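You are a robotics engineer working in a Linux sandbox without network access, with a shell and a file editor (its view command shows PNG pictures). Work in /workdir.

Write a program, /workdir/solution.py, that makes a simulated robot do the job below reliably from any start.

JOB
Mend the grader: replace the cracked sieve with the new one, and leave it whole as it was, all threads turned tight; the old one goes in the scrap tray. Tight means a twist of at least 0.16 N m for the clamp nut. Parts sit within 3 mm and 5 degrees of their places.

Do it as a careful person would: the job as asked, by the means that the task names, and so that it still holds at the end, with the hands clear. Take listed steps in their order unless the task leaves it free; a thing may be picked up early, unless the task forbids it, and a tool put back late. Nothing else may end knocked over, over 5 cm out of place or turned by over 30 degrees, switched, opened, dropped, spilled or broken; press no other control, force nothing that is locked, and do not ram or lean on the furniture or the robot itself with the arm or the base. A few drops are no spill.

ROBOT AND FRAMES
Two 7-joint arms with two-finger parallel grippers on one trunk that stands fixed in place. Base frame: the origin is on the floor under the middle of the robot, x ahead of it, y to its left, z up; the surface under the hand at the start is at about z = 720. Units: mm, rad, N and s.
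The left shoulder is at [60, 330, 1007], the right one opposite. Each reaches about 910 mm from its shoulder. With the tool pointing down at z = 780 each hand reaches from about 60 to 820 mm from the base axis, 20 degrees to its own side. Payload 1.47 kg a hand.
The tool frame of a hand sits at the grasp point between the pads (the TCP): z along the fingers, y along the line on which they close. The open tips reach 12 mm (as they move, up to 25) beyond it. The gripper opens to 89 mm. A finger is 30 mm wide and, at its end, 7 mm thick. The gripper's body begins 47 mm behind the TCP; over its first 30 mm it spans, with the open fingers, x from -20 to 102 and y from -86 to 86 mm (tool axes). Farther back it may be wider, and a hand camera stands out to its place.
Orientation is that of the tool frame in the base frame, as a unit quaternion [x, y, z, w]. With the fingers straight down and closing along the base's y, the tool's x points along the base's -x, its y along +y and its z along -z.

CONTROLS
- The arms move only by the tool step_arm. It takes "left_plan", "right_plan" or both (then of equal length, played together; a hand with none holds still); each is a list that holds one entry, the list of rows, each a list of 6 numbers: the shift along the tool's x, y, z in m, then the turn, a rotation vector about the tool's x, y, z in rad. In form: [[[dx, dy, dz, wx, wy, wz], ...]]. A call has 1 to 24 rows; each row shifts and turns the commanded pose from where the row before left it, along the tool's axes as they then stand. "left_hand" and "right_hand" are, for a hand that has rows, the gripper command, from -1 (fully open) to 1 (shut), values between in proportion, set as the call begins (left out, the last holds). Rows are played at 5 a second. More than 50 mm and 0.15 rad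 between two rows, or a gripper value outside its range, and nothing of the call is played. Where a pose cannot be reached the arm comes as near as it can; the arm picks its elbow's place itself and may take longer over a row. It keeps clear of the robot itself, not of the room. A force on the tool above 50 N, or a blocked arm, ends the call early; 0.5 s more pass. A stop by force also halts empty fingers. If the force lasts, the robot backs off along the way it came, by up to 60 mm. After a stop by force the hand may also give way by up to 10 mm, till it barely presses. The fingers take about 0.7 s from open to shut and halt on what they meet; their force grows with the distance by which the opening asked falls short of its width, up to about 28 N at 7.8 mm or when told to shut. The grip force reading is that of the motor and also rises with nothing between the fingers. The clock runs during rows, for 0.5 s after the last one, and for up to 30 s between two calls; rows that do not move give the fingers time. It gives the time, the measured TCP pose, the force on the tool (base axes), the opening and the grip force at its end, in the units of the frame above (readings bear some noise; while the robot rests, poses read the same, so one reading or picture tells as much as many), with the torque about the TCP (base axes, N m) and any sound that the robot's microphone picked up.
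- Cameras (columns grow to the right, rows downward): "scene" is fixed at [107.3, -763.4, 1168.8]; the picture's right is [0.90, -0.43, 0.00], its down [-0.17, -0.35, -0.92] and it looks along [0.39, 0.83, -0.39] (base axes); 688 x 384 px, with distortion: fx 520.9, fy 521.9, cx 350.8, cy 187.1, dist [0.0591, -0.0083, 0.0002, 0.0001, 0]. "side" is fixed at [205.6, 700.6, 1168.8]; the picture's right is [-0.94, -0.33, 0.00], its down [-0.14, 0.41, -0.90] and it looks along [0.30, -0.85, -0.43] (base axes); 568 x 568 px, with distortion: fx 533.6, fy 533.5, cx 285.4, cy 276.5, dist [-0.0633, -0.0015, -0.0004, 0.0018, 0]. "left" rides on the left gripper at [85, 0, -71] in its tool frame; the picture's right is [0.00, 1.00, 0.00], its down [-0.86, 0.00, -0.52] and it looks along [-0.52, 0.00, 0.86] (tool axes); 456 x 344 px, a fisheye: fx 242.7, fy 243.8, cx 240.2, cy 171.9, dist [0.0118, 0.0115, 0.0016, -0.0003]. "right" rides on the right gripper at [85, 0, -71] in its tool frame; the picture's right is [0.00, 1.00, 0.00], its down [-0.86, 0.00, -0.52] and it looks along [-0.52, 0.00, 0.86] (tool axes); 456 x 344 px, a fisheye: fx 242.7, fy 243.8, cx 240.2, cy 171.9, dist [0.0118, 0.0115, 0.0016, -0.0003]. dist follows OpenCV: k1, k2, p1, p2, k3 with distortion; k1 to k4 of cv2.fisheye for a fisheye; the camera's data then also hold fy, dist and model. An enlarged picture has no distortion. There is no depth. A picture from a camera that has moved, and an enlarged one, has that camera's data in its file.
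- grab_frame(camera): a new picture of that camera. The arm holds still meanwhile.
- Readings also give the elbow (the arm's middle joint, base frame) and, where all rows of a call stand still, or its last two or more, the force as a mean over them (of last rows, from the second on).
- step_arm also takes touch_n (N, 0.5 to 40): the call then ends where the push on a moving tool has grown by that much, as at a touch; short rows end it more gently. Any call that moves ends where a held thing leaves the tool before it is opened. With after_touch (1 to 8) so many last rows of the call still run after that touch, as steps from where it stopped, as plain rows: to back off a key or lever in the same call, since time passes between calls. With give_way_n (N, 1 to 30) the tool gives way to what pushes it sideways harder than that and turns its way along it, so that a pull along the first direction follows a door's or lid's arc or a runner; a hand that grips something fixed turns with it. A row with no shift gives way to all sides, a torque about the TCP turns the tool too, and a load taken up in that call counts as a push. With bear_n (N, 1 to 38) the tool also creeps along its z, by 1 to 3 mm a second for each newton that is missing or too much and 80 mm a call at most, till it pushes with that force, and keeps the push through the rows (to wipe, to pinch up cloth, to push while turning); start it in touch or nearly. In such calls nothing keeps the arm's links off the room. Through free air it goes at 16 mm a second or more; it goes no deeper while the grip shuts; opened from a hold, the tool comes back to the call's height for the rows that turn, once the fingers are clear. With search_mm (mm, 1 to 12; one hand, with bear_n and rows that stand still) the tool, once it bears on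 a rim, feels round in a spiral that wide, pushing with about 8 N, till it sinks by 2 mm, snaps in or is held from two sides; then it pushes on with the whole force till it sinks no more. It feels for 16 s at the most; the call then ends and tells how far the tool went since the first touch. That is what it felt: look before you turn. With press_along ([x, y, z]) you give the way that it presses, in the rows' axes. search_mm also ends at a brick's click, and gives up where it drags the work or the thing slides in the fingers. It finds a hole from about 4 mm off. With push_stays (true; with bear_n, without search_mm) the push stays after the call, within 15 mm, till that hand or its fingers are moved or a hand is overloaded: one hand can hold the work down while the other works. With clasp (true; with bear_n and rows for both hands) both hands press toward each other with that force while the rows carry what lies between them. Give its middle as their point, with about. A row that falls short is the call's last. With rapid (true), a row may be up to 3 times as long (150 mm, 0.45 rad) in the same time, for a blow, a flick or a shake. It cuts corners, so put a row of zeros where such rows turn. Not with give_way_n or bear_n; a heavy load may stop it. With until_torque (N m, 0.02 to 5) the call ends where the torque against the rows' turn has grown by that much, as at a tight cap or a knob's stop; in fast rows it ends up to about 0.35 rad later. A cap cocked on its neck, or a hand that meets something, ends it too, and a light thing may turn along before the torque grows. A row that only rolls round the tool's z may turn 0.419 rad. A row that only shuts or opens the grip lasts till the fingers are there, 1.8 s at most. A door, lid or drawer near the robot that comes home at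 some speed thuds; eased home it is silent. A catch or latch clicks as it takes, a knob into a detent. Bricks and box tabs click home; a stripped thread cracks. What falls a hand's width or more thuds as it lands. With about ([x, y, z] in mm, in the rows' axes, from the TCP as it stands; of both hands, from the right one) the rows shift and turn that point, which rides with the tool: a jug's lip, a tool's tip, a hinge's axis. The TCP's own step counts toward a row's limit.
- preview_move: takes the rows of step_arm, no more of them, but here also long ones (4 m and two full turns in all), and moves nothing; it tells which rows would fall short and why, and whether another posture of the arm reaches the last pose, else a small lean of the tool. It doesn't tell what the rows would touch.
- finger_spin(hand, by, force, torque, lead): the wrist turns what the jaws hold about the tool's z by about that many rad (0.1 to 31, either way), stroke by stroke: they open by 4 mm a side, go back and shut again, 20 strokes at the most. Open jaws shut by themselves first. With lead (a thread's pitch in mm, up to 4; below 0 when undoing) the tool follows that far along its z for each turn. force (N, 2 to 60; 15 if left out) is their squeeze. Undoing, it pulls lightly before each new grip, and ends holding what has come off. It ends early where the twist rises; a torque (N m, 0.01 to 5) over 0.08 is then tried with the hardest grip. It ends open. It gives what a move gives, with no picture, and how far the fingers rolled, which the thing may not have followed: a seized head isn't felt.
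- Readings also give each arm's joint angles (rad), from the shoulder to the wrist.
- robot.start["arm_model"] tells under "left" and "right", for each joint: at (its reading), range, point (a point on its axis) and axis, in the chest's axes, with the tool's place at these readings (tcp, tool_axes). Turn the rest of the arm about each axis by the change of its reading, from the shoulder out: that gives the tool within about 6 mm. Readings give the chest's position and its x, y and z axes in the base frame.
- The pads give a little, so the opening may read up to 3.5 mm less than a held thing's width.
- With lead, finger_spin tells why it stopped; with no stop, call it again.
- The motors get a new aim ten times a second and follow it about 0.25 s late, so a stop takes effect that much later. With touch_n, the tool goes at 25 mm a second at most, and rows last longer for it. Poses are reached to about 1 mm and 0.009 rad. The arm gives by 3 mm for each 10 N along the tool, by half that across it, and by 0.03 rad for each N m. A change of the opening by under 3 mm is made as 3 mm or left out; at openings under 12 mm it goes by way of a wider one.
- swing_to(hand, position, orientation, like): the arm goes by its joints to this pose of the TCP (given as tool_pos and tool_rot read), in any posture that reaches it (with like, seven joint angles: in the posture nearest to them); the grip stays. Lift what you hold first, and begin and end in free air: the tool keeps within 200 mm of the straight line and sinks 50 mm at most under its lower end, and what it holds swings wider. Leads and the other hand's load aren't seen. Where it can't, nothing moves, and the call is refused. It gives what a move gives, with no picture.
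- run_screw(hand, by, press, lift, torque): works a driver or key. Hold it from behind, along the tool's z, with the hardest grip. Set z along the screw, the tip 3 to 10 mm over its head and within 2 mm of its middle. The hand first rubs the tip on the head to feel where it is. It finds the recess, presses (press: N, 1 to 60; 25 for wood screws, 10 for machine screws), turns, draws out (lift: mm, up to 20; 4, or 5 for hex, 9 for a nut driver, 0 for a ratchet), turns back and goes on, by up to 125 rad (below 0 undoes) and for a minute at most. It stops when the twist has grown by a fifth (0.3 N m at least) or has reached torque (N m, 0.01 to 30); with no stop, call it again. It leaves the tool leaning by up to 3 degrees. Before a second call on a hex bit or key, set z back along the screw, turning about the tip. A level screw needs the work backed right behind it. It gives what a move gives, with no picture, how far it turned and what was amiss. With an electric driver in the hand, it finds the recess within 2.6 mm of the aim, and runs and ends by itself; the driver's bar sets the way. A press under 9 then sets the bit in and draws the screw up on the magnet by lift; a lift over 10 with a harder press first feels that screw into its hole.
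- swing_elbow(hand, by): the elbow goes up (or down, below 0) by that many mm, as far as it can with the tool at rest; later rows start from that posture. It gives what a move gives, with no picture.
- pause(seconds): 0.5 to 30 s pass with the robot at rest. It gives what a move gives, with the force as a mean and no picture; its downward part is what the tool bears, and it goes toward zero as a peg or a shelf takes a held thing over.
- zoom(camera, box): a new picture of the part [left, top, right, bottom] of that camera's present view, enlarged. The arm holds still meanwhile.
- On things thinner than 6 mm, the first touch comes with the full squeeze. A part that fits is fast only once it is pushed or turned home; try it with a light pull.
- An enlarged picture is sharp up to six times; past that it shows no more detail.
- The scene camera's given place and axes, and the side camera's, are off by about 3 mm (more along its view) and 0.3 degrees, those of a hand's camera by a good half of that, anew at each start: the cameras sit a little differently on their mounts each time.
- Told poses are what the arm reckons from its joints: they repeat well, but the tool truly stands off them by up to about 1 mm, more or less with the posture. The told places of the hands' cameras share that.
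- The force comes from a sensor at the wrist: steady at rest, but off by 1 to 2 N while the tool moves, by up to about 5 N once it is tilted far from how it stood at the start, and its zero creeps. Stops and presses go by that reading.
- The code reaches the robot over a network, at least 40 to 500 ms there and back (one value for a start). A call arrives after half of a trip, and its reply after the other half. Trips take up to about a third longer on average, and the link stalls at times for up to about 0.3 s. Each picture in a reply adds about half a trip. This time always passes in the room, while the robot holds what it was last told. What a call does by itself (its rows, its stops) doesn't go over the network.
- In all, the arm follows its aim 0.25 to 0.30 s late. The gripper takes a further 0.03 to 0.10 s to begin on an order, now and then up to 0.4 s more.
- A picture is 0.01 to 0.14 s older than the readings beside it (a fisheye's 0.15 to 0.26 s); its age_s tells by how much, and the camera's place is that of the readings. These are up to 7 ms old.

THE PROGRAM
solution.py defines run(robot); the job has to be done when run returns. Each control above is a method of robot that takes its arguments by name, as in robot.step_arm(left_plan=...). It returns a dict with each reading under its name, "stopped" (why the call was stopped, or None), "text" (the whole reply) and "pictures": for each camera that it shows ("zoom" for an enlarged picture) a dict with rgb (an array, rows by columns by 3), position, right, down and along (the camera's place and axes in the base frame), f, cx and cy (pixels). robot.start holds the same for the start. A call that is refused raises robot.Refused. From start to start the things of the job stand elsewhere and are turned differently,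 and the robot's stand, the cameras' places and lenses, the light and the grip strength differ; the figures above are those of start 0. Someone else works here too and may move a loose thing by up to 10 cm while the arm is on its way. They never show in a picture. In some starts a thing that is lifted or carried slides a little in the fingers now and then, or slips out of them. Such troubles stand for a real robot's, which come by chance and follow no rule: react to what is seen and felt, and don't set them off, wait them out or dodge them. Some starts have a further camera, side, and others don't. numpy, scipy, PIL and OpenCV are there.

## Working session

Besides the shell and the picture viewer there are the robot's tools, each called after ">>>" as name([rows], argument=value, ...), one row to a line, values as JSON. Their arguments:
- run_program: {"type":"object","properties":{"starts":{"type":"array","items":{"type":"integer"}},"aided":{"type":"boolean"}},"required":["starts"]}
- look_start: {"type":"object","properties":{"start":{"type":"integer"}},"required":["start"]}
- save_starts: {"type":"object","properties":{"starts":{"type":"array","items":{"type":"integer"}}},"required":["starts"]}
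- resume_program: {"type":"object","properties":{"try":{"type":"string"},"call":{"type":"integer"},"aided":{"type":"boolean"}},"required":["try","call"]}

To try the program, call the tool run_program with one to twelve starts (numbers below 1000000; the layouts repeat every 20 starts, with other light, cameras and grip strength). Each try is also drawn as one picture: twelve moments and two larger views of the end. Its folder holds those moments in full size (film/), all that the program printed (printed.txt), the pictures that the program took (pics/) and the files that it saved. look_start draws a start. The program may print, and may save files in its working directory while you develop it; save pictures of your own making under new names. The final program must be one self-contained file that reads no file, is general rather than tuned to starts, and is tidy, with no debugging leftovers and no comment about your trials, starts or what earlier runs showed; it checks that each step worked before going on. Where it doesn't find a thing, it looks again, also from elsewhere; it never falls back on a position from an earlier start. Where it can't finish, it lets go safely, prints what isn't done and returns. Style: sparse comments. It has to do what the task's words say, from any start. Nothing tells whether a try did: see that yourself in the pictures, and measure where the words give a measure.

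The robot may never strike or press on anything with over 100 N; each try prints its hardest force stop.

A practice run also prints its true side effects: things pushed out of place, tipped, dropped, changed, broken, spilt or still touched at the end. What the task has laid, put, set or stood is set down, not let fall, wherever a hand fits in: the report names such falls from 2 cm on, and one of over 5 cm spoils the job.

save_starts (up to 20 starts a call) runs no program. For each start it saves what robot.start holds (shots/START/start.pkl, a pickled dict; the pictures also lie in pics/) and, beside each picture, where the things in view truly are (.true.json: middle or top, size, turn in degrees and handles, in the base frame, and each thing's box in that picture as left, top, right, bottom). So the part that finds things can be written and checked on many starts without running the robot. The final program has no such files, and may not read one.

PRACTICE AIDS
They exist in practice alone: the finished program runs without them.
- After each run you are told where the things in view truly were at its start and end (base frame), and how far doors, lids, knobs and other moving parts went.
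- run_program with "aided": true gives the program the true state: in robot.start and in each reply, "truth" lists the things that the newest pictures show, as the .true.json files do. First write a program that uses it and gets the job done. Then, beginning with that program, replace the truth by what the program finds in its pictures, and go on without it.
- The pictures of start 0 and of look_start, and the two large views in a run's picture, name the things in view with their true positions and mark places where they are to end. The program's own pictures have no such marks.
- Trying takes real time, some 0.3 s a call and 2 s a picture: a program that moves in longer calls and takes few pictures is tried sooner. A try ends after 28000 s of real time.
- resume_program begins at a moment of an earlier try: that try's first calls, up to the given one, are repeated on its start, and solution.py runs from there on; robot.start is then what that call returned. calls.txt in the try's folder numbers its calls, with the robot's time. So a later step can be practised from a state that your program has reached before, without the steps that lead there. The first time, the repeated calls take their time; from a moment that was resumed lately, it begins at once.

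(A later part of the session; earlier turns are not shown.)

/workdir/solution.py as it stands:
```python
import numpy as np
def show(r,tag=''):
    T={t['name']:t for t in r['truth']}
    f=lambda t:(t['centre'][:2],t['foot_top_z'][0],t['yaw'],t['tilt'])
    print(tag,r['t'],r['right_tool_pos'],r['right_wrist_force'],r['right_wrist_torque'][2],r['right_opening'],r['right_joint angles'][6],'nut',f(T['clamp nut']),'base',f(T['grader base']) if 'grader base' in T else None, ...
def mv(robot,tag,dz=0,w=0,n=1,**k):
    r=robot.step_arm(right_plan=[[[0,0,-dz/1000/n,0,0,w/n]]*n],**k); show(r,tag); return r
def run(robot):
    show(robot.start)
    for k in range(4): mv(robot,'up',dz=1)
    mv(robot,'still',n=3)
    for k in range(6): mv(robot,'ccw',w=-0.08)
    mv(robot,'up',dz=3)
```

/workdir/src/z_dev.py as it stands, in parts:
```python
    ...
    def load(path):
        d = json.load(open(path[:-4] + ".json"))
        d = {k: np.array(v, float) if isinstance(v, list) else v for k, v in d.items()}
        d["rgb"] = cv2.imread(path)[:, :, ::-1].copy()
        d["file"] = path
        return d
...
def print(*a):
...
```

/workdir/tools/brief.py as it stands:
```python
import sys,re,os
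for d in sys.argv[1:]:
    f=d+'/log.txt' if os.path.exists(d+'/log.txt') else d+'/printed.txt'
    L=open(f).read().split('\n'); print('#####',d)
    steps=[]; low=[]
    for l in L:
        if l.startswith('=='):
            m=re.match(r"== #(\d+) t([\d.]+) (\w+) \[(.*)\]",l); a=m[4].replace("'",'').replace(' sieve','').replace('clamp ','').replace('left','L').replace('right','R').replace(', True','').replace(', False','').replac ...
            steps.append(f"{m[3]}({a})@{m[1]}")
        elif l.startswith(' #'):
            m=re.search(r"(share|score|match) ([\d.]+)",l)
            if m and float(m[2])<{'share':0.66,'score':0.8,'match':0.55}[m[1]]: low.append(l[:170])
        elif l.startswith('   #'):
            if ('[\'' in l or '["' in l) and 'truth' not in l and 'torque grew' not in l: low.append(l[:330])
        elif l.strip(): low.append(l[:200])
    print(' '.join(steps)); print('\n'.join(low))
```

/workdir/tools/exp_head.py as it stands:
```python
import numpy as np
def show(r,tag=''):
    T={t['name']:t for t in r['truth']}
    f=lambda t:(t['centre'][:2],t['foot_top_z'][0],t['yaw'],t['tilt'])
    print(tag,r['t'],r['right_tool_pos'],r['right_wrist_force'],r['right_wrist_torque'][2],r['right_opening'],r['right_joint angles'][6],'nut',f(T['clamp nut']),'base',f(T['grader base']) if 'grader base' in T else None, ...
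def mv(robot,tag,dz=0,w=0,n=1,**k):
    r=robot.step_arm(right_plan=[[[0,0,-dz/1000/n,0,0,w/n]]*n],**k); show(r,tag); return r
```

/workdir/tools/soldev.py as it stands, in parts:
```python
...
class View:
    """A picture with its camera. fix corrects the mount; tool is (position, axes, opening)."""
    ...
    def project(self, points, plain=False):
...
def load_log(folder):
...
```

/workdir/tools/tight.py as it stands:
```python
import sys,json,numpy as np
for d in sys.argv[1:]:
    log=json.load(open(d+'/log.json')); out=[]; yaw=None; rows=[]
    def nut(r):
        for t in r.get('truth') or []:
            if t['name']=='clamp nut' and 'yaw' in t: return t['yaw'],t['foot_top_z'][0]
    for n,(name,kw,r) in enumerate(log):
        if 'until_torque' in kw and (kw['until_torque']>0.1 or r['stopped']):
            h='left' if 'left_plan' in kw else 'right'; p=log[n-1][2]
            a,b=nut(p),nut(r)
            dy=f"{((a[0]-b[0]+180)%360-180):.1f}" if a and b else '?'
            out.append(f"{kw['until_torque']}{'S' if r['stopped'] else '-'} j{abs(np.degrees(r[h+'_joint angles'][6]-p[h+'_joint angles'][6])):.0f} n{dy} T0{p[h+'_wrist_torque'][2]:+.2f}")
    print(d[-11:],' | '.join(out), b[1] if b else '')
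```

```bash
cd /workdir && cat > tools/fk.py <<'E'
import json,sys,numpy as np
from scipy.spatial.transform import Rotation as R
def fk(m,q):
    p=np.array(m['tcp'],float)
    for j in range(6,-1,-1):
        r=R.from_rotvec(np.array(m['axis'][j])*(q[j]-m['at'][j])); c=np.array(m['point'][j]); p=c+r.apply(p-c)
    return p
if __name__=='__main__':
    log=json.load(open(sys.argv[1]+'/log.json')); h=sys.argv[2]; m=log[0][2]['arm_model'][h]
    for n in range(int(sys.argv[3]),int(sys.argv[4])):
        name,kw,r=log[n]
        if name!='step_arm': continue
        p=fk(m,r[h+'_joint angles'])+r['chest position']
        rows=len(kw.get(h+'_plan',[[]])[0])
        print(n,rows,round(r['t']-log[n-1][2]['t']-0.2*rows,1),r[h+'_tool_pos'],np.round(p-r[h+'_tool_pos'],1),r['chest position'],r[h+'_joint angles'][6])
E
python tools/fk.py runs/025_start25 right 48 80; echo; python tools/fk.py runs/025_start37 right 58 90
```

```text
48 12 0.9 [607.5, -102.0, 886.8] [-0.3 -0.2 -0.9] [-0.1, -0.1, 1007.0] 2.155
49 3 0.8 [607.4, -101.6, 885.6] [ 0.2 -0.2  0.4] [-0.1, -0.1, 1007.0] 2.152
50 1 1.2 [606.6, -101.7, 885.7] [ 0.3 -0.6 -0. ] [-0.2, -0.1, 1007.0] 2.145
51 12 0.8 [606.1, -100.5, 886.7] [-0.1 -0.5  0.3] [-0.1, -0.1, 1007.0] -2.356
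52 1 1.1 [606.9, -101.7, 887.4] [ 0.2 -0.2  0.2] [-0.1, -0.1, 1007.0] -2.358
53 13 0.7 [607.1, -101.2, 887.3] [-0.1  0.1  0.4] [-0.1, -0.1, 1007.0] 2.154
54 3 0.8 [607.2, -101.4, 887.2] [-0.1  0.1 -0.4] [-0.1, -0.1, 1007.0] 2.15
55 1 1.2 [606.7, -101.2, 887.3] [-0.1 -0.3  0.2] [-0.1, -0.1, 1007.0] 2.15
56 12 0.8 [606.5, -100.5, 888.4] [-0.4  0.6 -0.3] [-0.1, -0.0, 1007.0] -2.353
57 1 1.0 [607.0, -101.4, 888.4] [-0.3  0.3  0.4] [-0.1, -0.1, 1007.0] -2.354
58 13 0.8 [606.9, -101.9, 888.9] [-0.  -0.6 -0.5] [-0.1, -0.1, 1007.0] 2.159
59 3 0.8 [606.9, -101.7, 887.7] [-1.   0.2 -0.1] [-0.1, -0.1, 1007.0] 2.155
60 1 1.8 [606.7, -101.6, 887.9] [-0.9  0.4 -0.3] [-0.1, -0.1, 1007.0] 2.155
61 12 0.8 [606.0, -100.6, 889.2] [-0.2  0.3 -0.2] [-0.1, -0.1, 1007.0] -2.346
62 1 1.0 [606.6, -101.4, 889.2] [-0.2 -0.8 -0.6] [-0.1, -0.1, 1007.0] -2.347
63 12 0.8 [606.7, -101.7, 889.3] [-0.5  0.2  0.1] [0.0, -0.1, 1007.0] 2.154
64 3 0.8 [606.7, -101.7, 889.2] [-0.1  0.1 -0.2] [-0.1, -0.1, 1007.0] 2.15
65 1 1.0 [606.7, -101.6, 889.3] [0.1 0.1 0.8] [-0.1, -0.1, 1007.0] 2.15
66 12 0.8 [605.8, -100.5, 890.4] [ 0.1  0.1 -0.2] [-0.1, -0.1, 1007.0] -2.351
67 1 1.1 [606.4, -101.5, 890.3] [-0.4  0.3 -0.4] [-0.1, -0.1, 1007.0] -2.353
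68 13 0.8 [606.7, -101.4, 890.3] [-0.2 -0.1  0.4] [-0.1, -0.1, 1007.0] 2.157
69 3 0.9 [606.7, -101.4, 890.2] [-0.   0.8  0.6] [-0.1, -0.1, 1007.0] 2.154
70 1 1.8 [606.5, -101.3, 888.7] [0.1 0.1 0.5] [0.0, -0.1, 1007.0] 2.154
71 12 1.6 [605.9, -100.5, 889.6] [-0.1  0.7  0.2] [0.0, -0.0, 1007.0] -2.351
72 1 1.0 [606.5, -101.5, 890.6] [ 0.  -0.  -0.1] [-0.1, -0.1, 1007.0] -2.354
73 13 1.0 [606.5, -101.4, 890.5] [-0.6  0.5  0.1] [-0.1, -0.1, 1007.0] 2.159
74 3 0.8 [606.5, -101.3, 890.5] [-0.6  0.4  0.1] [-0.1, -0.1, 1007.0] 2.159
75 1 1.8 [606.4, -101.2, 890.6] [ 0.4 -0.5  0.8] [-0.1, -0.1, 1007.0] 2.159
76 12 0.8 [606.9, -100.1, 894.0] [ 0.1 -1.2 -0.5] [-0.1, -0.1, 1007.0] -2.354
77 1 1.1 [606.4, -101.4, 891.8] [-0.4  0.3  0.3] [-0.1, -0.1, 1007.0] -2.351
78 13 0.8 [610.1, -100.5, 895.6] [-0.5 -0.2  0. ] [0.0, -0.1, 1007.0] 2.168
79 3 0.7 [612.2, -103.2, 892.6] [-0.4 -0.5  0.2] [0.1, -0.1, 1007.0] 2.169

58 3 0.8 [606.9, -100.5, 890.4] [0.1 0.2 0.7] [0.2, 0.0, 1007.2] 2.159
59 1 1.3 [607.1, -100.6, 890.4] [-0.1  0.1  0.7] [0.2, 0.0, 1007.2] 2.157
60 12 0.8 [607.1, -100.2, 891.3] [-0.5  0.2 -0.1] [0.2, -0.1, 1007.2] -2.356
61 1 1.1 [607.1, -100.1, 891.3] [-0.3 -0.4 -0.2] [0.2, 0.0, 1007.2] -2.356
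62 13 0.8 [606.9, -100.7, 891.5] [0.  0.4 0.3] [0.2, 0.0, 1007.2] 2.159
63 3 0.8 [606.7, -100.3, 890.6] [-0.4 -0.1 -0.2] [0.2, 0.0, 1007.2] 2.159
64 1 1.8 [607.0, -100.3, 890.8] [-0.2  0.  -0.2] [0.2, 0.0, 1007.2] 2.159
65 12 0.8 [607.3, -100.5, 891.7] [0.1 0.8 0.7] [0.3, 0.0, 1007.2] -2.347
66 1 1.1 [606.8, -100.2, 891.6] [-0.8  0.8 -0. ] [0.2, 0.0, 1007.2] -2.351
67 13 0.8 [607.3, -100.2, 891.3] [0.2 0.4 0.7] [0.3, 0.0, 1007.2] 2.155
68 3 0.9 [607.1, -99.7, 891.5] [ 0.4 -0.5  0.4] [0.2, 0.0, 1007.2] 2.152
69 1 1.6 [607.2, -99.8, 891.6] [ 0.1 -0.5  0.2] [0.3, 0.0, 1007.2] 2.159
70 12 0.8 [606.9, -100.3, 892.7] [-0.   0.2 -0.1] [0.3, 0.0, 1007.2] -2.347
71 1 1.1 [605.9, -100.1, 893.0] [-0.1 -0.2 -0.3] [0.2, 0.0, 1007.2] -2.347
72 12 0.8 [605.8, -100.2, 892.5] [ 0.4 -0.3 -0. ] [0.2, 0.0, 1007.2] 2.157
73 3 0.8 [606.0, -100.0, 892.9] [-0.1  0.6  0.1] [0.2, 0.0, 1007.2] 2.161
74 1 1.8 [606.7, -100.3, 893.0] [-0.1  0.6  0.1] [0.2, 0.0, 1007.2] 2.161
75 12 1.0 [606.6, -100.4, 893.8] [ 0.1 -0.1  0.4] [0.2, 0.0, 1007.2] -2.368
76 1 1.0 [606.6, -100.4, 893.7] [ 0.1 -0.1  0.5] [0.2, 0.0, 1007.2] -2.37
77 13 0.8 [606.1, -100.1, 893.4] [ 0.2 -0.2  0.2] [0.2, 0.0, 1007.2] 2.166
78 3 0.9 [606.2, -100.4, 893.4] [-0.1  0.7  0.1] [0.2, 0.0, 1007.2] 2.166
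79 1 1.7 [606.8, -100.3, 892.5] [ 0.2 -0.4 -0.2] [0.2, 0.0, 1007.2] 2.164
80 12 0.9 [606.5, -100.2, 893.8] [ 0.3 -0.2  0.8] [0.2, 0.0, 1007.2] -2.342
81 1 1.0 [606.5, -100.1, 893.7] [ 0.3 -0.3  0.9] [0.2, 0.0, 1007.2] -2.34
82 4 0.9 [606.5, -100.1, 893.7] [ 0.3 -0.3  0.9] [0.2, 0.0, 1007.2] -2.34
83 1 0.8 [606.5, -100.1, 893.7] [ 0.3 -0.3  0.9] [0.2, 0.0, 1007.2] -2.34
84 1 0.8 [606.8, -100.3, 894.2] [ 0.9 -0.4  0.4] [0.2, 0.0, 1007.2] -2.215
85 3 0.9 [606.7, -100.3, 892.8] [ 0.2 -0.3  0. ] [0.2, 0.0, 1007.2] -2.215
86 1 1.6 [606.9, -100.2, 892.9] [0.  0.9 0.4] [0.2, 0.0, 1007.2] -2.217
87 2 0.8 [606.6, -100.7, 896.5] [0.2 0.3 0.5] [0.2, 0.0, 1007.2] -2.218
88 4 0.8 [606.8, -100.5, 896.6] [-0.3  1.3  0.5] [0.2, 0.0, 1007.2] -2.218
89 5 0.9 [606.9, -100.5, 903.4] [0.2 0.4 0.4] [0.2, 0.0, 1007.2] -2.222
```

```bash
cd /workdir && cat tools/exp_head.py - > solution.py <<'E'
def run(robot):
    show(robot.start)
    p=1.25/(2*np.pi)
    mv(robot,'ccw',w=-3.6,dz=3.6*p,n=9)
    for k in range(18): mv(robot,'ccw',w=-0.1,dz=0.1*p)
    for k in range(3): mv(robot,'up',dz=1)
E
```

```text
(no output)
```

>>> resume_program(try="025_start25", call=70, aided=true)

```text
start 25: the program ran to its end; ended at 171 s after 22 calls; force stops 0; side effects: grader knob is still touched; picture: runs/028_start25/film.png
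truly, at the start (base frame, mm): green sieve middle [607.0, -100.0, 759.0], turned -90.0 degrees; blue sieve middle [607.0, -100.0, 780.0], turned -90.0 degrees; new sieve middle [586.0, -285.0, 733.0], turned -95.0 degrees; red sieve middle [607.0, -100.0, 822.0], turned -90.0 degrees; grader lid middle [607.0, -100.0, 844.0], turned -90.0 degrees; clamp nut middle [607.0, -100.0, 869.0], turned -90.0 degrees; cracked sieve middle [607.0, -100.0, 801.0], turned -90.0 degrees; scrap tray top [616.0, 163.0, 724.0], turned -95.0 degrees; scrap tray middle [616.0, 163.0, 737.0], turned -95.0 degrees; grader base middle [607.0, -100.0, 795.0], turned -90.0 degrees; red plug middle [494.0, -446.0, 726.0], turned 0.0 degrees; thumb nut middle [547.0, 330.0, 728.0], turned -90.0 degrees
truly, at the end (base frame, mm): green sieve middle [607.0, -101.0, 759.0], turned -88.0 degrees; blue sieve middle [607.0, -101.0, 780.0], turned -88.0 degrees; new sieve middle [586.0, -285.0, 733.0], turned -95.0 degrees; red sieve middle [607.0, -101.0, 822.0], turned -88.0 degrees; grader lid middle [607.0, -101.0, 844.0], turned -88.0 degrees; clamp nut middle [607.0, -101.0, 880.0], turned -18.0 degrees; cracked sieve middle [607.0, -101.0, 801.0], turned -88.0 degrees; scrap tray top [616.0, 163.0, 724.0], turned -95.0 degrees; grader base middle [607.0, -101.0, 795.0], turned -88.0 degrees; scrap tray middle [616.0, 163.0, 737.0], turned -95.0 degrees; leaflet middle [898.0, -1.0, 853.0], turned -94.0 degrees; thumb nut middle [547.0, 410.0, 728.0], turned -90.0 degrees; thumb nut middle [547.0, 330.0, 728.0], turned -90.0 degrees; red plug middle [494.0, -446.0, 726.0], turned 0.0 degrees; blue plug middle [588.0, -474.0, 726.0], turned 0.0 degrees; spindle middle [697.0, 325.0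, 765.0], turned -90.0 degrees
02.0, 894.0] [0.3, 0.5, 1.7] 0.01 39.2 -1.716 nut ([609.0, -102.0], 870.0, -90.0, 1) base ([607.0, -100.0], 720.0, -90.0, 0)  
ccw 154.4 [606.4, -100.6, 891.2] [-1.4, 2.5, -0.2] 0.01 39.2 -1.808 nut ([607.0, -101.0], 867.0, -84.0, 0) base ([607.0, -100.0], 720.0, -90.0, 0)  
ccw 155.4 [606.3, -100.6, 891.2] [-1.8, 2.5, 0.1] 0.0 39.2 -1.899 nut ([607.0, -101.0], 868.0, -78.0, 0) base ([607.0, -100.0], 720.0, -90.0, 0)  
ccw 156.4 [606.3, -100.7, 891.4] [-1.9, 2.6, -0.2] 0.01 39.2 -1.983 nut ([607.0, -101.0], 868.0, -73.0, 0) base ([607.0, -100.0], 720.0, -90.0, 0)  
ccw 157.5 [606.3, -100.8, 891.4] [-1.7, 2.4, -0.2] 0.01 39.2 -2.08 nut ([607.0, -101.0], 868.0, -67.0, 0) base ([607.0, -100.0], 720.0, -90.0, 0)  
ccw 158.5 [606.3, -100.8, 891.3] [-2.0, 2.5, 0.0] 0.0 39.2 -2.169 nut ([607.0, -101.0], 868.0, -61.0, 0) base ([607.0, -100.0], 720.0, -90.0, 0)  
ccw 159.6 [606.3, -100.7, 891.2] [-2.0, 2.0, 0.0] 0.01 39.2 -2.262 nut ([607.0, -101.0], 868.0, -55.0, 0) base ([607.0, -100.0], 720.0, -90.0, 0)  
ccw 160.6 [606.3, -100.8, 891.2] [-2.1, 2.6, 0.0] 0.01 39.2 -2.353 nut ([607.0, -101.0], 867.0, -50.0, 0) base ([607.0, -100.0], 720.0, -90.0, 0)  
ccw 162.4 [606.3, -100.9, 891.2] [-0.7, 0.7, 0.0] 0.01 39.2 -2.445 nut ([607.0, -101.0], 867.0, -44.0, 0) base ([607.0, -100.0], 720.0, -90.0, 0)  
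ccw 163.4 [606.0, -100.4, 889.8] [-0.1, 1.8, -2.4] -0.02 39.2 -2.536 nut ([607.0, -100.0], 866.0, -39.0, 0) base ([607.0, -100.0], 720.0, -90.0, 0)  
ccw 164.5 [606.4, -101.2, 889.6] [-0.5, 1.3, -2.8] -0.54 38.9 -2.616 nut ([607.0, -101.0], 866.0, -36.0, 0) base ([607.0, -101.0], 720.0, -88.0, 0)  
ccw 165.6 [606.7, -101.0, 890.2] [-0.5, -0.1, -0.3] 0.01 38.9 -2.724 nut ([607.0, -101.0], 867.0, -30.0, 0) base ([607.0, -101.0], 720.0, -88.0, 0)  
ccw 166.6 [606.7, -101.1, 890.2] [-0.4, 0.0, -0.2] 0.0 38.9 -2.815 nut ([607.0, -101.0], 867.0, -24.0, 0) base ([607.0, -101.0], 720.0, -88.0, 0)  
ccw 167.6 [606.6, -100.8, 890.2] [-0.6, 0.2, -0.3] 0.01 38.9 -2.908 nut ([607.0, -101.0], 867.0, -18.0, 0) base ([607.0, -101.0], 720.0, -88.0, 0)  
up 168.6 [606.6, -101.0, 891.3] [-0.6, 0.1, -0.4] 0.0 38.9 -2.908 nut ([607.0, -101.0], 868.0, -18.0, 0) base ([607.0, -101.0], 720.0, -88.0, 0)  
up 169.8 [606.7, -101.1, 892.2] [-0.5, 0.3, -0.5] 0.0 38.9 -2.908 nut ([607.0, -101.0], 869.0, -18.0, 0) base ([607.0, -101.0], 720.0, -88.0, 0)  
up 170.8 [606.6, -101.0, 893.4] [-0.4, 0.3, -0.2] 0.01 38.9 -2.909 nut ([607.0, -101.0], 870.0, -18.0, 0) base ([607.0, -101.0], 720.0, -88.0, 0)
```

```bash
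cd /workdir && head -12 runs/028_start25/printed.txt
```

```text
 145.4 [606.6, -101.5, 889.0] [0.5, 1.0, 0.1] 0.01 39.2 2.154 nut ([607.0, -100.0], 865.0, 36.0, 0) base ([607.0, -100.0], 720.0, -90.0, 0)  
ccw 148.0 [606.5, -100.1, 889.7] [-0.5, 2.0, -1.2] 0.01 39.2 -1.244 nut ([607.0, -100.0], 866.0, -118.0, 0) base ([607.0, -100.0], 720.0, -90.0, 0)  
ccw 149.0 [606.5, -100.2, 889.7] [-1.1, 3.0, -1.2] -0.03 39.2 -1.339 nut ([607.0, -100.0], 866.0, -112.0, 0) base ([607.0, -100.0], 720.0, -90.0, 0)  
ccw 150.1 [606.4, -100.2, 889.7] [-0.7, 3.0, -0.9] -0.03 39.2 -1.431 nut ([607.0, -100.0], 866.0, -107.0, 0) base ([607.0, -100.0], 720.0, -90.0, 0)  
ccw 151.1 [606.4, -100.2, 889.7] [-0.8, 3.0, -0.9] -0.01 39.2 -1.522 nut ([607.0, -100.0], 866.0, -101.0, 0) base ([607.0, -100.0], 720.0, -90.0, 0)  
ccw 152.1 [606.3, -100.3, 889.8] [-1.1, 3.4, -0.9] -0.03 39.2 -1.618 nut ([607.0, -100.0], 866.0, -95.0, 0) base ([607.0, -100.0], 720.0, -90.0, 0)  
ccw 153.3 [608.3, -102.0, 894.0] [0.3, 0.5, 1.7] 0.01 39.2 -1.716 nut ([609.0, -102.0], 870.0, -90.0, 1) base ([607.0, -100.0], 720.0, -90.0, 0)  
ccw 154.4 [606.4, -100.6, 891.2] [-1.4, 2.5, -0.2] 0.01 39.2 -1.808 nut ([607.0, -101.0], 867.0, -84.0, 0) base ([607.0, -100.0], 720.0, -90.0, 0)  
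ccw 155.4 [606.3, -100.6, 891.2] [-1.8, 2.5, 0.1] 0.0 39.2 -1.899 nut ([607.0, -101.0], 868.0, -78.0, 0) base ([607.0, -100.0], 720.0, -90.0, 0)  
ccw 156.4 [606.3, -100.7, 891.4] [-1.9, 2.6, -0.2] 0.01 39.2 -1.983 nut ([607.0, -101.0], 868.0, -73.0, 0) base ([607.0, -100.0], 720.0, -90.0, 0)  
ccw 157.5 [606.3, -100.8, 891.4] [-1.7, 2.4, -0.2] 0.01 39.2 -2.08 nut ([607.0, -101.0], 868.0, -67.0, 0) base ([607.0, -100.0], 720.0, -90.0, 0)  
ccw 158.5 [606.3, -100.8, 891.3] [-2.0, 2.5, 0.0] 0.0 39.2 -2.169 nut ([607.0, -101.0], 868.0, -61.0, 0) base ([607.0, -100.0], 720.0, -90.0, 0)  
```

```bash
cd /workdir && python tools/brief.py runs/025_start{23,28,31,37,39} | grep -v "fit NUT" | grep -v "^find" | cut -c1-230; python tools/brief.py runs/025_start{20,21,22,26,29,51} | grep -v "fit NUT" | grep -v "^find" | cut -c1-200; python tools/tight.py runs/025_start{20,21,22,23,26,28,29,31,37,39,51}
python - <<'E'
import json,glob
for s in (23,31,39):
    log=json.load(open(f'/workdir/runs/025_start{s}/log.json'))
    for n,(name,kw,r) in enumerate(log):
        if r.get('stopped') and 'left the tool' in r['text']:
            for m in (n-2,n-1,n,n+1):
                h='left' if 'left_plan' in log[n][1] else 'right'
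                print(s,m,log[m][2][h+'_tool_pos'],[(t['name'][:3],t['centre'][:2],t['foot_top_z'][0],t['tilt']) for t in log[m][2]['truth'] if t['name'] in('new sieve','red sieve')])
E
```

```text
##### runs/025_start23
   #182 t368.8 l 10r {} p[418.5, -79.5, 830.9] F[-0.8, -0.1, -0.2] T-0.03 o0.0 j-2.023 STOP ['stopped in row 4 (left hand): the held thing left the tool; the commanded pose is now the measured one']
Looking again: the new sieve has left the fingers.
 #214 seek RED span 14 -> [558.54 -27.73 718.95 | 0.0 0.0 0.0] score 0.12
 #214 best_fit RED [558.54 -27.73 718.95 | 0.4 0.2 38.1] -> [559.44 -27.86 718.71 | -0.6 0.0 38.1] share 0.17
Looking again: the red sieve is not where it was.
The grader is mended.
##### runs/025_start28
 #160 fit TRAY [539.00 289.00 719.90 | 0.0 0.0 19.0] -> [537.69 288.52 719.90 | 0.0 0.0 20.6] share 0.58
 #172 seek YELLOW span 14 -> [523.00 -144.00 720.00 | 0.0 0.0 0.0] score 0.19
 #172 best_fit YELLOW [523.00 -144.00 720.00 | 0.0 0.0 0.0] -> [521.90 -144.99 719.89 | 0.9 0.1 0.0] share 0.15
Looking again: the new sieve is not where it was.
The grader is mended.
##### runs/025_start31
   #205 t380.6 l 10r {} p[380.3, 202.5, 919.3] F[-0.3, -0.4, -0.4] T0.0 o0.0 j-2.375 STOP ['heard: thud', 'stopped in row 9 (left hand): the held thing left the tool; the commanded pose is now the measured one']
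Looking again: the red sieve has left the fingers.
The grader is mended.
##### runs/025_start37
 #258 seek NUT span 14 -> [481.07 -302.63 719.85 | 0.0 0.0 0.0] score 0.09
 #258 seek NUT span 2 -> [481.07 -300.63 719.85 | 0.0 0.0 0.0] score 0.09
Looking again: the clamp nut is not where it was.
The grader is mended.
##### runs/025_start39
 #173 best_fit YELLOW [432.87 128.60 723.92 | 0.0 0.0 -68.4] -> [430.85 126.81 723.25 | -0.0 -0.2 -68.4] share 0.65
   #209 t389.4 l 10r {} p[503.2, 291.9, 836.9] F[-0.3, -0.3, -0.4] T0.0 o0.0 j-2.215 STOP ['stopped in row 5 (left hand): the held thing left the tool; the commanded pose is now the measured one']
Looking again: the red sieve has left the fingers.
   #223 t408.2 l 10r {} p[506.2, 291.7, 854.5] F[-0.2, -0.5, 0.1] T0.0 o0.0 j-2.213 STOP ['stopped in row 5 (left hand): the held thing left the tool; the commanded pose is now the measured one']
Looking again: the red sieve has left the fingers.
The grader is mended.
##### runs/025_start20
 #168 fit TRAY [420.00 147.00 719.82 | 0.0 0.0 71.4] -> [427.75 149.28 719.82 | -0.0 -0.0 73.9] share 0.59
 #174 best_fit YELLOW [431.75 151.28 723.82 | 0.0 0.0 -64.4] -> [428.60 149.68 723.42 | 0.1 -0.3 -64.4] share 0.64
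The grader is mended.
##### runs/025_start21
The grader is mended.
##### runs/025_start22
 #167 fit TRAY [595.67 113.67 720.21 | 0.0 0.0 33.3] -> [597.65 115.90 720.21 | 0.0 -0.0 35.0] share 0.65
The grader is mended.
##### runs/025_start26
 #167 fit TRAY [480.50 196.00 720.42 | 0.0 0.0 71.4] -> [480.64 197.45 720.42 | -0.0 -0.0 71.7] share 0.37
 #171 fit TRAY [480.50 198.00 720.42 | 0.0 0.0 71.4] -> [481.56 197.07 720.42 | -0.0 -0.0 70.8] share 0.61
The grader is mended.
##### runs/025_start29
The grader is mended.
##### runs/025_start51
 #169 fit TRAY [563.00 234.00 720.92 | 0.0 0.0 38.1] -> [561.92 234.58 720.92 | 0.0 -0.0 39.4] share 0.64
The grader is mended.
025_start20 0.1S j157 n159.0 T0+0.00 | 0.3S j21 n21.0 T0+0.09 | 0.4S j6 n6.0 T0-0.05 | 0.25S j6 n7.0 T0+0.23 858.0
025_start21 0.1S j144 n153.0 T0+0.00 | 0.3S j32 n35.0 T0-0.02 | 0.4S j7 n3.0 T0+0.02 | 0.25S j8 n1.0 T0-0.10 858.0
025_start22 0.1S j152 n158.0 T0+0.00 | 0.3S j21 n22.0 T0-0.01 | 0.4- j13 n4.0 T0-0.07 | 0.25S j1 n1.0 T0+0.03 858.0
025_start23 0.1S j156 n158.0 T0-0.01 | 0.3S j21 n22.0 T0-0.02 | 0.4- j13 n9.0 T0+0.01 | 0.25S j11 n10.0 T0+0.01 | 0.3S j9 n0.0 T0-0.07 | 0.4S j9 n0.0 T0-0.04 | 0.25S j7 n-1.0 T0-0.05 858.0
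025_start26 0.1S j150 n157.0 T0+0.00 | 0.3S j24 n25.0 T0+0.04 | 0.4- j13 n10.0 T0+0.11 | 0.25S j1 n0.0 T0-0.20 858.0
025_start28 0.1S j148 n153.0 T0+0.01 | 0.3S j29 n29.0 T0-0.03 | 0.4- j14 n4.0 T0+0.12 | 0.25S j1 n2.0 T0+0.04 858.0
025_start29 0.1S j151 n162.0 T0-0.01 | 0.3S j23 n25.0 T0+0.03 | 0.4S j4 n4.0 T0+0.04 | 0.25S j1 n1.0 T0+0.09 858.0
025_start31 0.1S j152 n159.0 T0-0.01 | 0.3S j23 n23.0 T0+0.03 | 0.4- j13 n4.0 T0-0.03 | 0.25S j1 n0.0 T0-0.10 858.0
025_start37 0.1S j144 n153.0 T0+0.01 | 0.3S j30 n31.0 T0+0.09 | 0.4S j9 n8.0 T0-0.01 | 0.25S j5 n-1.0 T0+0.08 858.0
025_start39 0.1S j153 n158.0 T0+0.00 | 0.3S j22 n24.0 T0-0.04 | 0.4- j13 n5.0 T0-0.02 | 0.25S j5 n5.0 T0+0.16 858.0
025_start51 0.1S j162 n169.0 T0-0.02 | 0.3S j26 n26.0 T0+0.08 | 0.4- j14 n4.0 T0+0.07 | 0.25S j0 n0.0 T0+0.05 858.0Traceback (most recent call last):
  File "<stdin>", line 8, in <module>
KeyError: 'left_tool_pos'
```

```bash
cd /workdir && tail -45 runs/020_start5/printed.txt | cut -c1-220; tail -30 runs/020_start5/solution.py
```

```text
[('grade', -90.0, 844.0), ('clamp', 18.0, 868.0), ('grade', -90.0, 795.0)]
-0.15 0.1 T0 -0.04 F0 8.5 T1 0.2 dj -0.011 True 886.8 [('grade', -90.0, 844.0), ('clamp', 18.0, 868.0), ('grade', -90.0, 795.0)]
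-0.15 0.15 T0 -0.06 F0 8.8 T1 0.28 dj -0.016 True 886.7 [('grade', -90.0, 844.0), ('clamp', 19.0, 868.0), ('grade', -90.0, 795.0)]
-0.15 0.2 T0 -0.09 F0 8.0 T1 0.19 dj -0.011 True 886.7 [('grade', -91.0, 844.0), ('clamp', 20.0, 868.0), ('grade', -90.0, 795.0)]
-0.15 0.25 T0 0.24 F0 7.2 T1 0.11 dj -0.028 True 886.7 [('grade', -91.0, 844.0), ('clamp', 21.0, 868.0), ('grade', -90.0, 795.0)]
-0.15 0.3 T0 0.09 F0 6.4 T1 -0.13 dj -0.133 False 886.7 [('grade', -91.0, 844.0), ('clamp', 29.0, 868.0), ('grade', -90.0, 795.0)]
-1.0 None T0 0.16 F0 7.4 T1 -0.05 dj -0.912 False 886.7 [('grade', -91.0, 844.0), ('clamp', 86.0, 868.0), ('grade', -90.0, 795.0)]
1.1 0.06 T0 0.0 F0 8.2 T1 -0.05 dj 0.433 True 886.9 [('grade', -91.0, 844.0), ('clamp', 60.0, 868.0), ('grade', -90.0, 795.0)]
1.1 0.1 T0 0.02 F0 8.9 T1 -0.02 dj 0.250 True 886.8 [('grade', -91.0, 844.0), ('clamp', 45.0, 868.0), ('grade', -90.0, 795.0)]
1.1 0.15 T0 -0.08 F0 7.0 T1 -0.03 dj 0.087 True 886.8 [('grade', -91.0, 844.0), ('clamp', 40.0, 868.0), ('grade', -90.0, 795.0)]
1.1 0.2 T0 0.08 F0 8.8 T1 -0.16 dj 0.171 True 886.8 [('grade', -91.0, 844.0), ('clamp', 29.0, 868.0), ('grade', -90.0, 795.0)]
1.1 0.25 T0 0.03 F0 9.1 T1 -0.21 dj 0.122 True 886.7 [('grade', -91.0, 844.0), ('clamp', 22.0, 868.0), ('grade', -90.0, 795.0)]
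1.1 0.3 T0 0.16 F0 7.6 T1 -0.04 dj 0.067 True 886.7 [('grade', -91.0, 844.0), ('clamp', 18.0, 868.0), ('grade', -90.0, 795.0)]
1.1 0.35 T0 0.18 F0 7.2 T1 -0.24 dj 0.061 True 886.6 [('grade', -91.0, 844.0), ('clamp', 15.0, 868.0), ('grade', -90.0, 795.0)]
1.1 0.4 T0 -0.07 F0 8.7 T1 -0.34 dj 0.073 True 886.6 [('grade', -91.0, 844.0), ('clamp', 11.0, 868.0), ('grade', -90.0, 795.0)]
1.1 0.45 T0 0.13 F0 6.9 T1 -0.26 dj 0.056 True 886.6 [('grade', -91.0, 844.0), ('clamp', 8.0, 868.0), ('grade', -90.0, 795.0)]
1.1 0.5 T0 -0.14 F0 8.1 T1 -0.25 dj 0.160 True 886.3 [('grade', -91.0, 844.0), ('clamp', 0.0, 868.0), ('grade', -90.0, 795.0)]
-0.15 0.2 T0 0.07 F0 7.8 T1 0.41 dj -0.019 True 886.3 [('grade', -91.0, 844.0), ('clamp', 1.0, 868.0), ('grade', -90.0, 795.0)]
-0.15 0.3 T0 0.14 F0 7.6 T1 0.33 dj -0.007 True 886.4 [('grade', -91.0, 844.0), ('clamp', 1.0, 868.0), ('grade', -90.0, 795.0)]
-0.15 0.4 T0 0.13 F0 7.9 T1 0.47 dj -0.019 True 886.2 [('grade', -91.0, 844.0), ('clamp', 1.0, 868.0), ('grade', -90.0, 795.0)]
-0.15 0.5 T0 0.2 F0 4.8 T1 -0.46 dj -0.122 False 886.1 [('grade', -91.0, 844.0), ('clamp', 6.0, 868.0), ('grade', -90.0, 795.0)]
import numpy as np, os, json
def run(robot):
    def s(rows, **k):
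        return robot.step_arm(right_plan=[rows], **k)
    Z=[0]*6
    def truth():
        r = robot.grab_frame(camera='scene')
        return [(t['name'][:5], t.get('yaw'), t['centre'][2]) for t in r['truth'] if t['name'] in ('clamp nut','grader base','grader lid') and 'centre' in t]
    def attempt(total, stride, thr, back=True):
        s([Z], right_hand=1)
        r0 = s([[0,0,0.005,0,0,0],Z,Z])
        n = int(round(abs(total)/stride))
        k = {'until_torque':thr} if thr else {}
        r = s([[0,0,0,0,0,total/n]]*n, **k)
        dj = r['right_joint angles'][6]-r0['right_joint angles'][6]
        r1 = s([Z], right_hand=-0.2)
        s([[0,0,(r1['right_tool_pos'][2]-886.8)/1000 if r['stopped'] else -0.005,0,0,0],Z])
        print(total, thr, 'T0', r0['right_wrist_torque'][2], 'F0', r0['right_wrist_force'][2], 'T1', r['right_wrist_torque'][2], 'dj %.3f'%dj, bool(r['stopped']), r1['right_tool_pos'][2], truth())
    s([Z], right_hand=-0.2)
    print(truth())
    for thr in (0.1,0.15,0.2,0.25,0.3):
        attempt(-0.15,0.025,thr)
    attempt(-1.0,0.1,None)
    for thr in (0.06,0.1,0.15,0.2,0.25,0.3,0.35,0.4,0.45,0.5):
        attempt(1.1,0.05,thr)
    for thr in (0.2,0.3,0.4,0.5):
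        attempt(-0.15,0.025,thr)
```

```bash
cd /workdir && python - <<'E'
import json,glob
for s in (23,31,39):
    log=json.load(open(f'/workdir/runs/025_start{s}/log.json'))
    for n,(name,kw,r) in enumerate(log):
        if r.get('stopped') and 'left the tool' in r['text']:
            for m in (n-1,n,n+1):
                h='left' if 'left_plan' in log[n][1] else 'right'
                print(s,m,log[m][2].get(h+'_tool_pos'),[(t['name'][:3],t['centre'][:2],t['foot_top_z'][0],t['tilt']) for t in log[m][2]['truth'] if t['name'] in('new sieve','red sieve')])
E
```

```text
23 181 [419.0, -79.8, 752.2] [('new', [420.0, -80.0], 720.0, 0), ('red', [559.0, -40.0], 720.0, 0)]
23 182 [418.5, -79.5, 830.9] [('new', [419.0, -81.0], 720.0, 0), ('red', [559.0, -40.0], 720.0, 0)]
23 183 [418.7, -79.7, 831.0] [('new', [419.0, -81.0], 720.0, 0), ('red', [559.0, -40.0], 720.0, 0)]
31 204 [380.6, 202.3, 751.1] [('new', [508.0, -1.0], 788.0, 0), ('red', [381.0, 202.0], 720.0, 0)]
31 205 [380.3, 202.5, 919.3] [('new', [508.0, -1.0], 788.0, 0), ('red', [381.0, 202.0], 720.0, 1)]
31 206 [380.6, 202.5, 919.5] [('new', [508.0, -1.0], 788.0, 0), ('red', [381.0, 202.0], 720.0, 0)]
39 208 [503.8, 292.5, 751.3] [('new', [507.0, -50.0], 788.0, 0), ('red', [504.0, 292.0], 720.0, 0)]
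39 209 [503.2, 291.9, 836.9] [('new', [507.0, -50.0], 788.0, 0), ('red', [507.0, 291.0], 720.0, 0)]
39 210 [503.2, 292.1, 836.4] [('new', [507.0, -50.0], 788.0, 0), ('red', [507.0, 291.0], 720.0, 0)]
39 222 [506.8, 291.2, 751.0] [('new', [507.0, -50.0], 788.0, 0), ('red', [507.0, 291.0], 720.0, 0)]
39 223 [506.2, 291.7, 854.5] [('new', [507.0, -50.0], 788.0, 0), ('red', [506.0, 289.0], 720.0, 0)]
39 224 [506.6, 291.8, 854.4] [('new', [507.0, -50.0], 788.0, 0), ('red', [506.0, 289.0], 720.0, 0)]
```

```bash
cd /workdir && python - <<'E'
import sys; sys.path.insert(0,'tools')
import soldev as S, numpy as np, cv2
log=S.load_log('runs/025_start25')
ims=[]
for n,pt in ((115,(617,-114,876)),(120,(756.75,-248.36,730))):
    p=list(log[n][2]['pictures'].values())[0]; v=S.View(p); uv=v.project(np.array([pt],float))[0]
    im=cv2.resize(p['rgb'][:,:,::-1].copy(),None,fx=1.6,fy=1.6); cv2.circle(im,tuple(int(1.6*x) for x in uv),22,(255,0,255),1); ims.append(im)
cv2.imwrite('view/a.png',np.hstack(ims))
E
```

```text
(no output)
```

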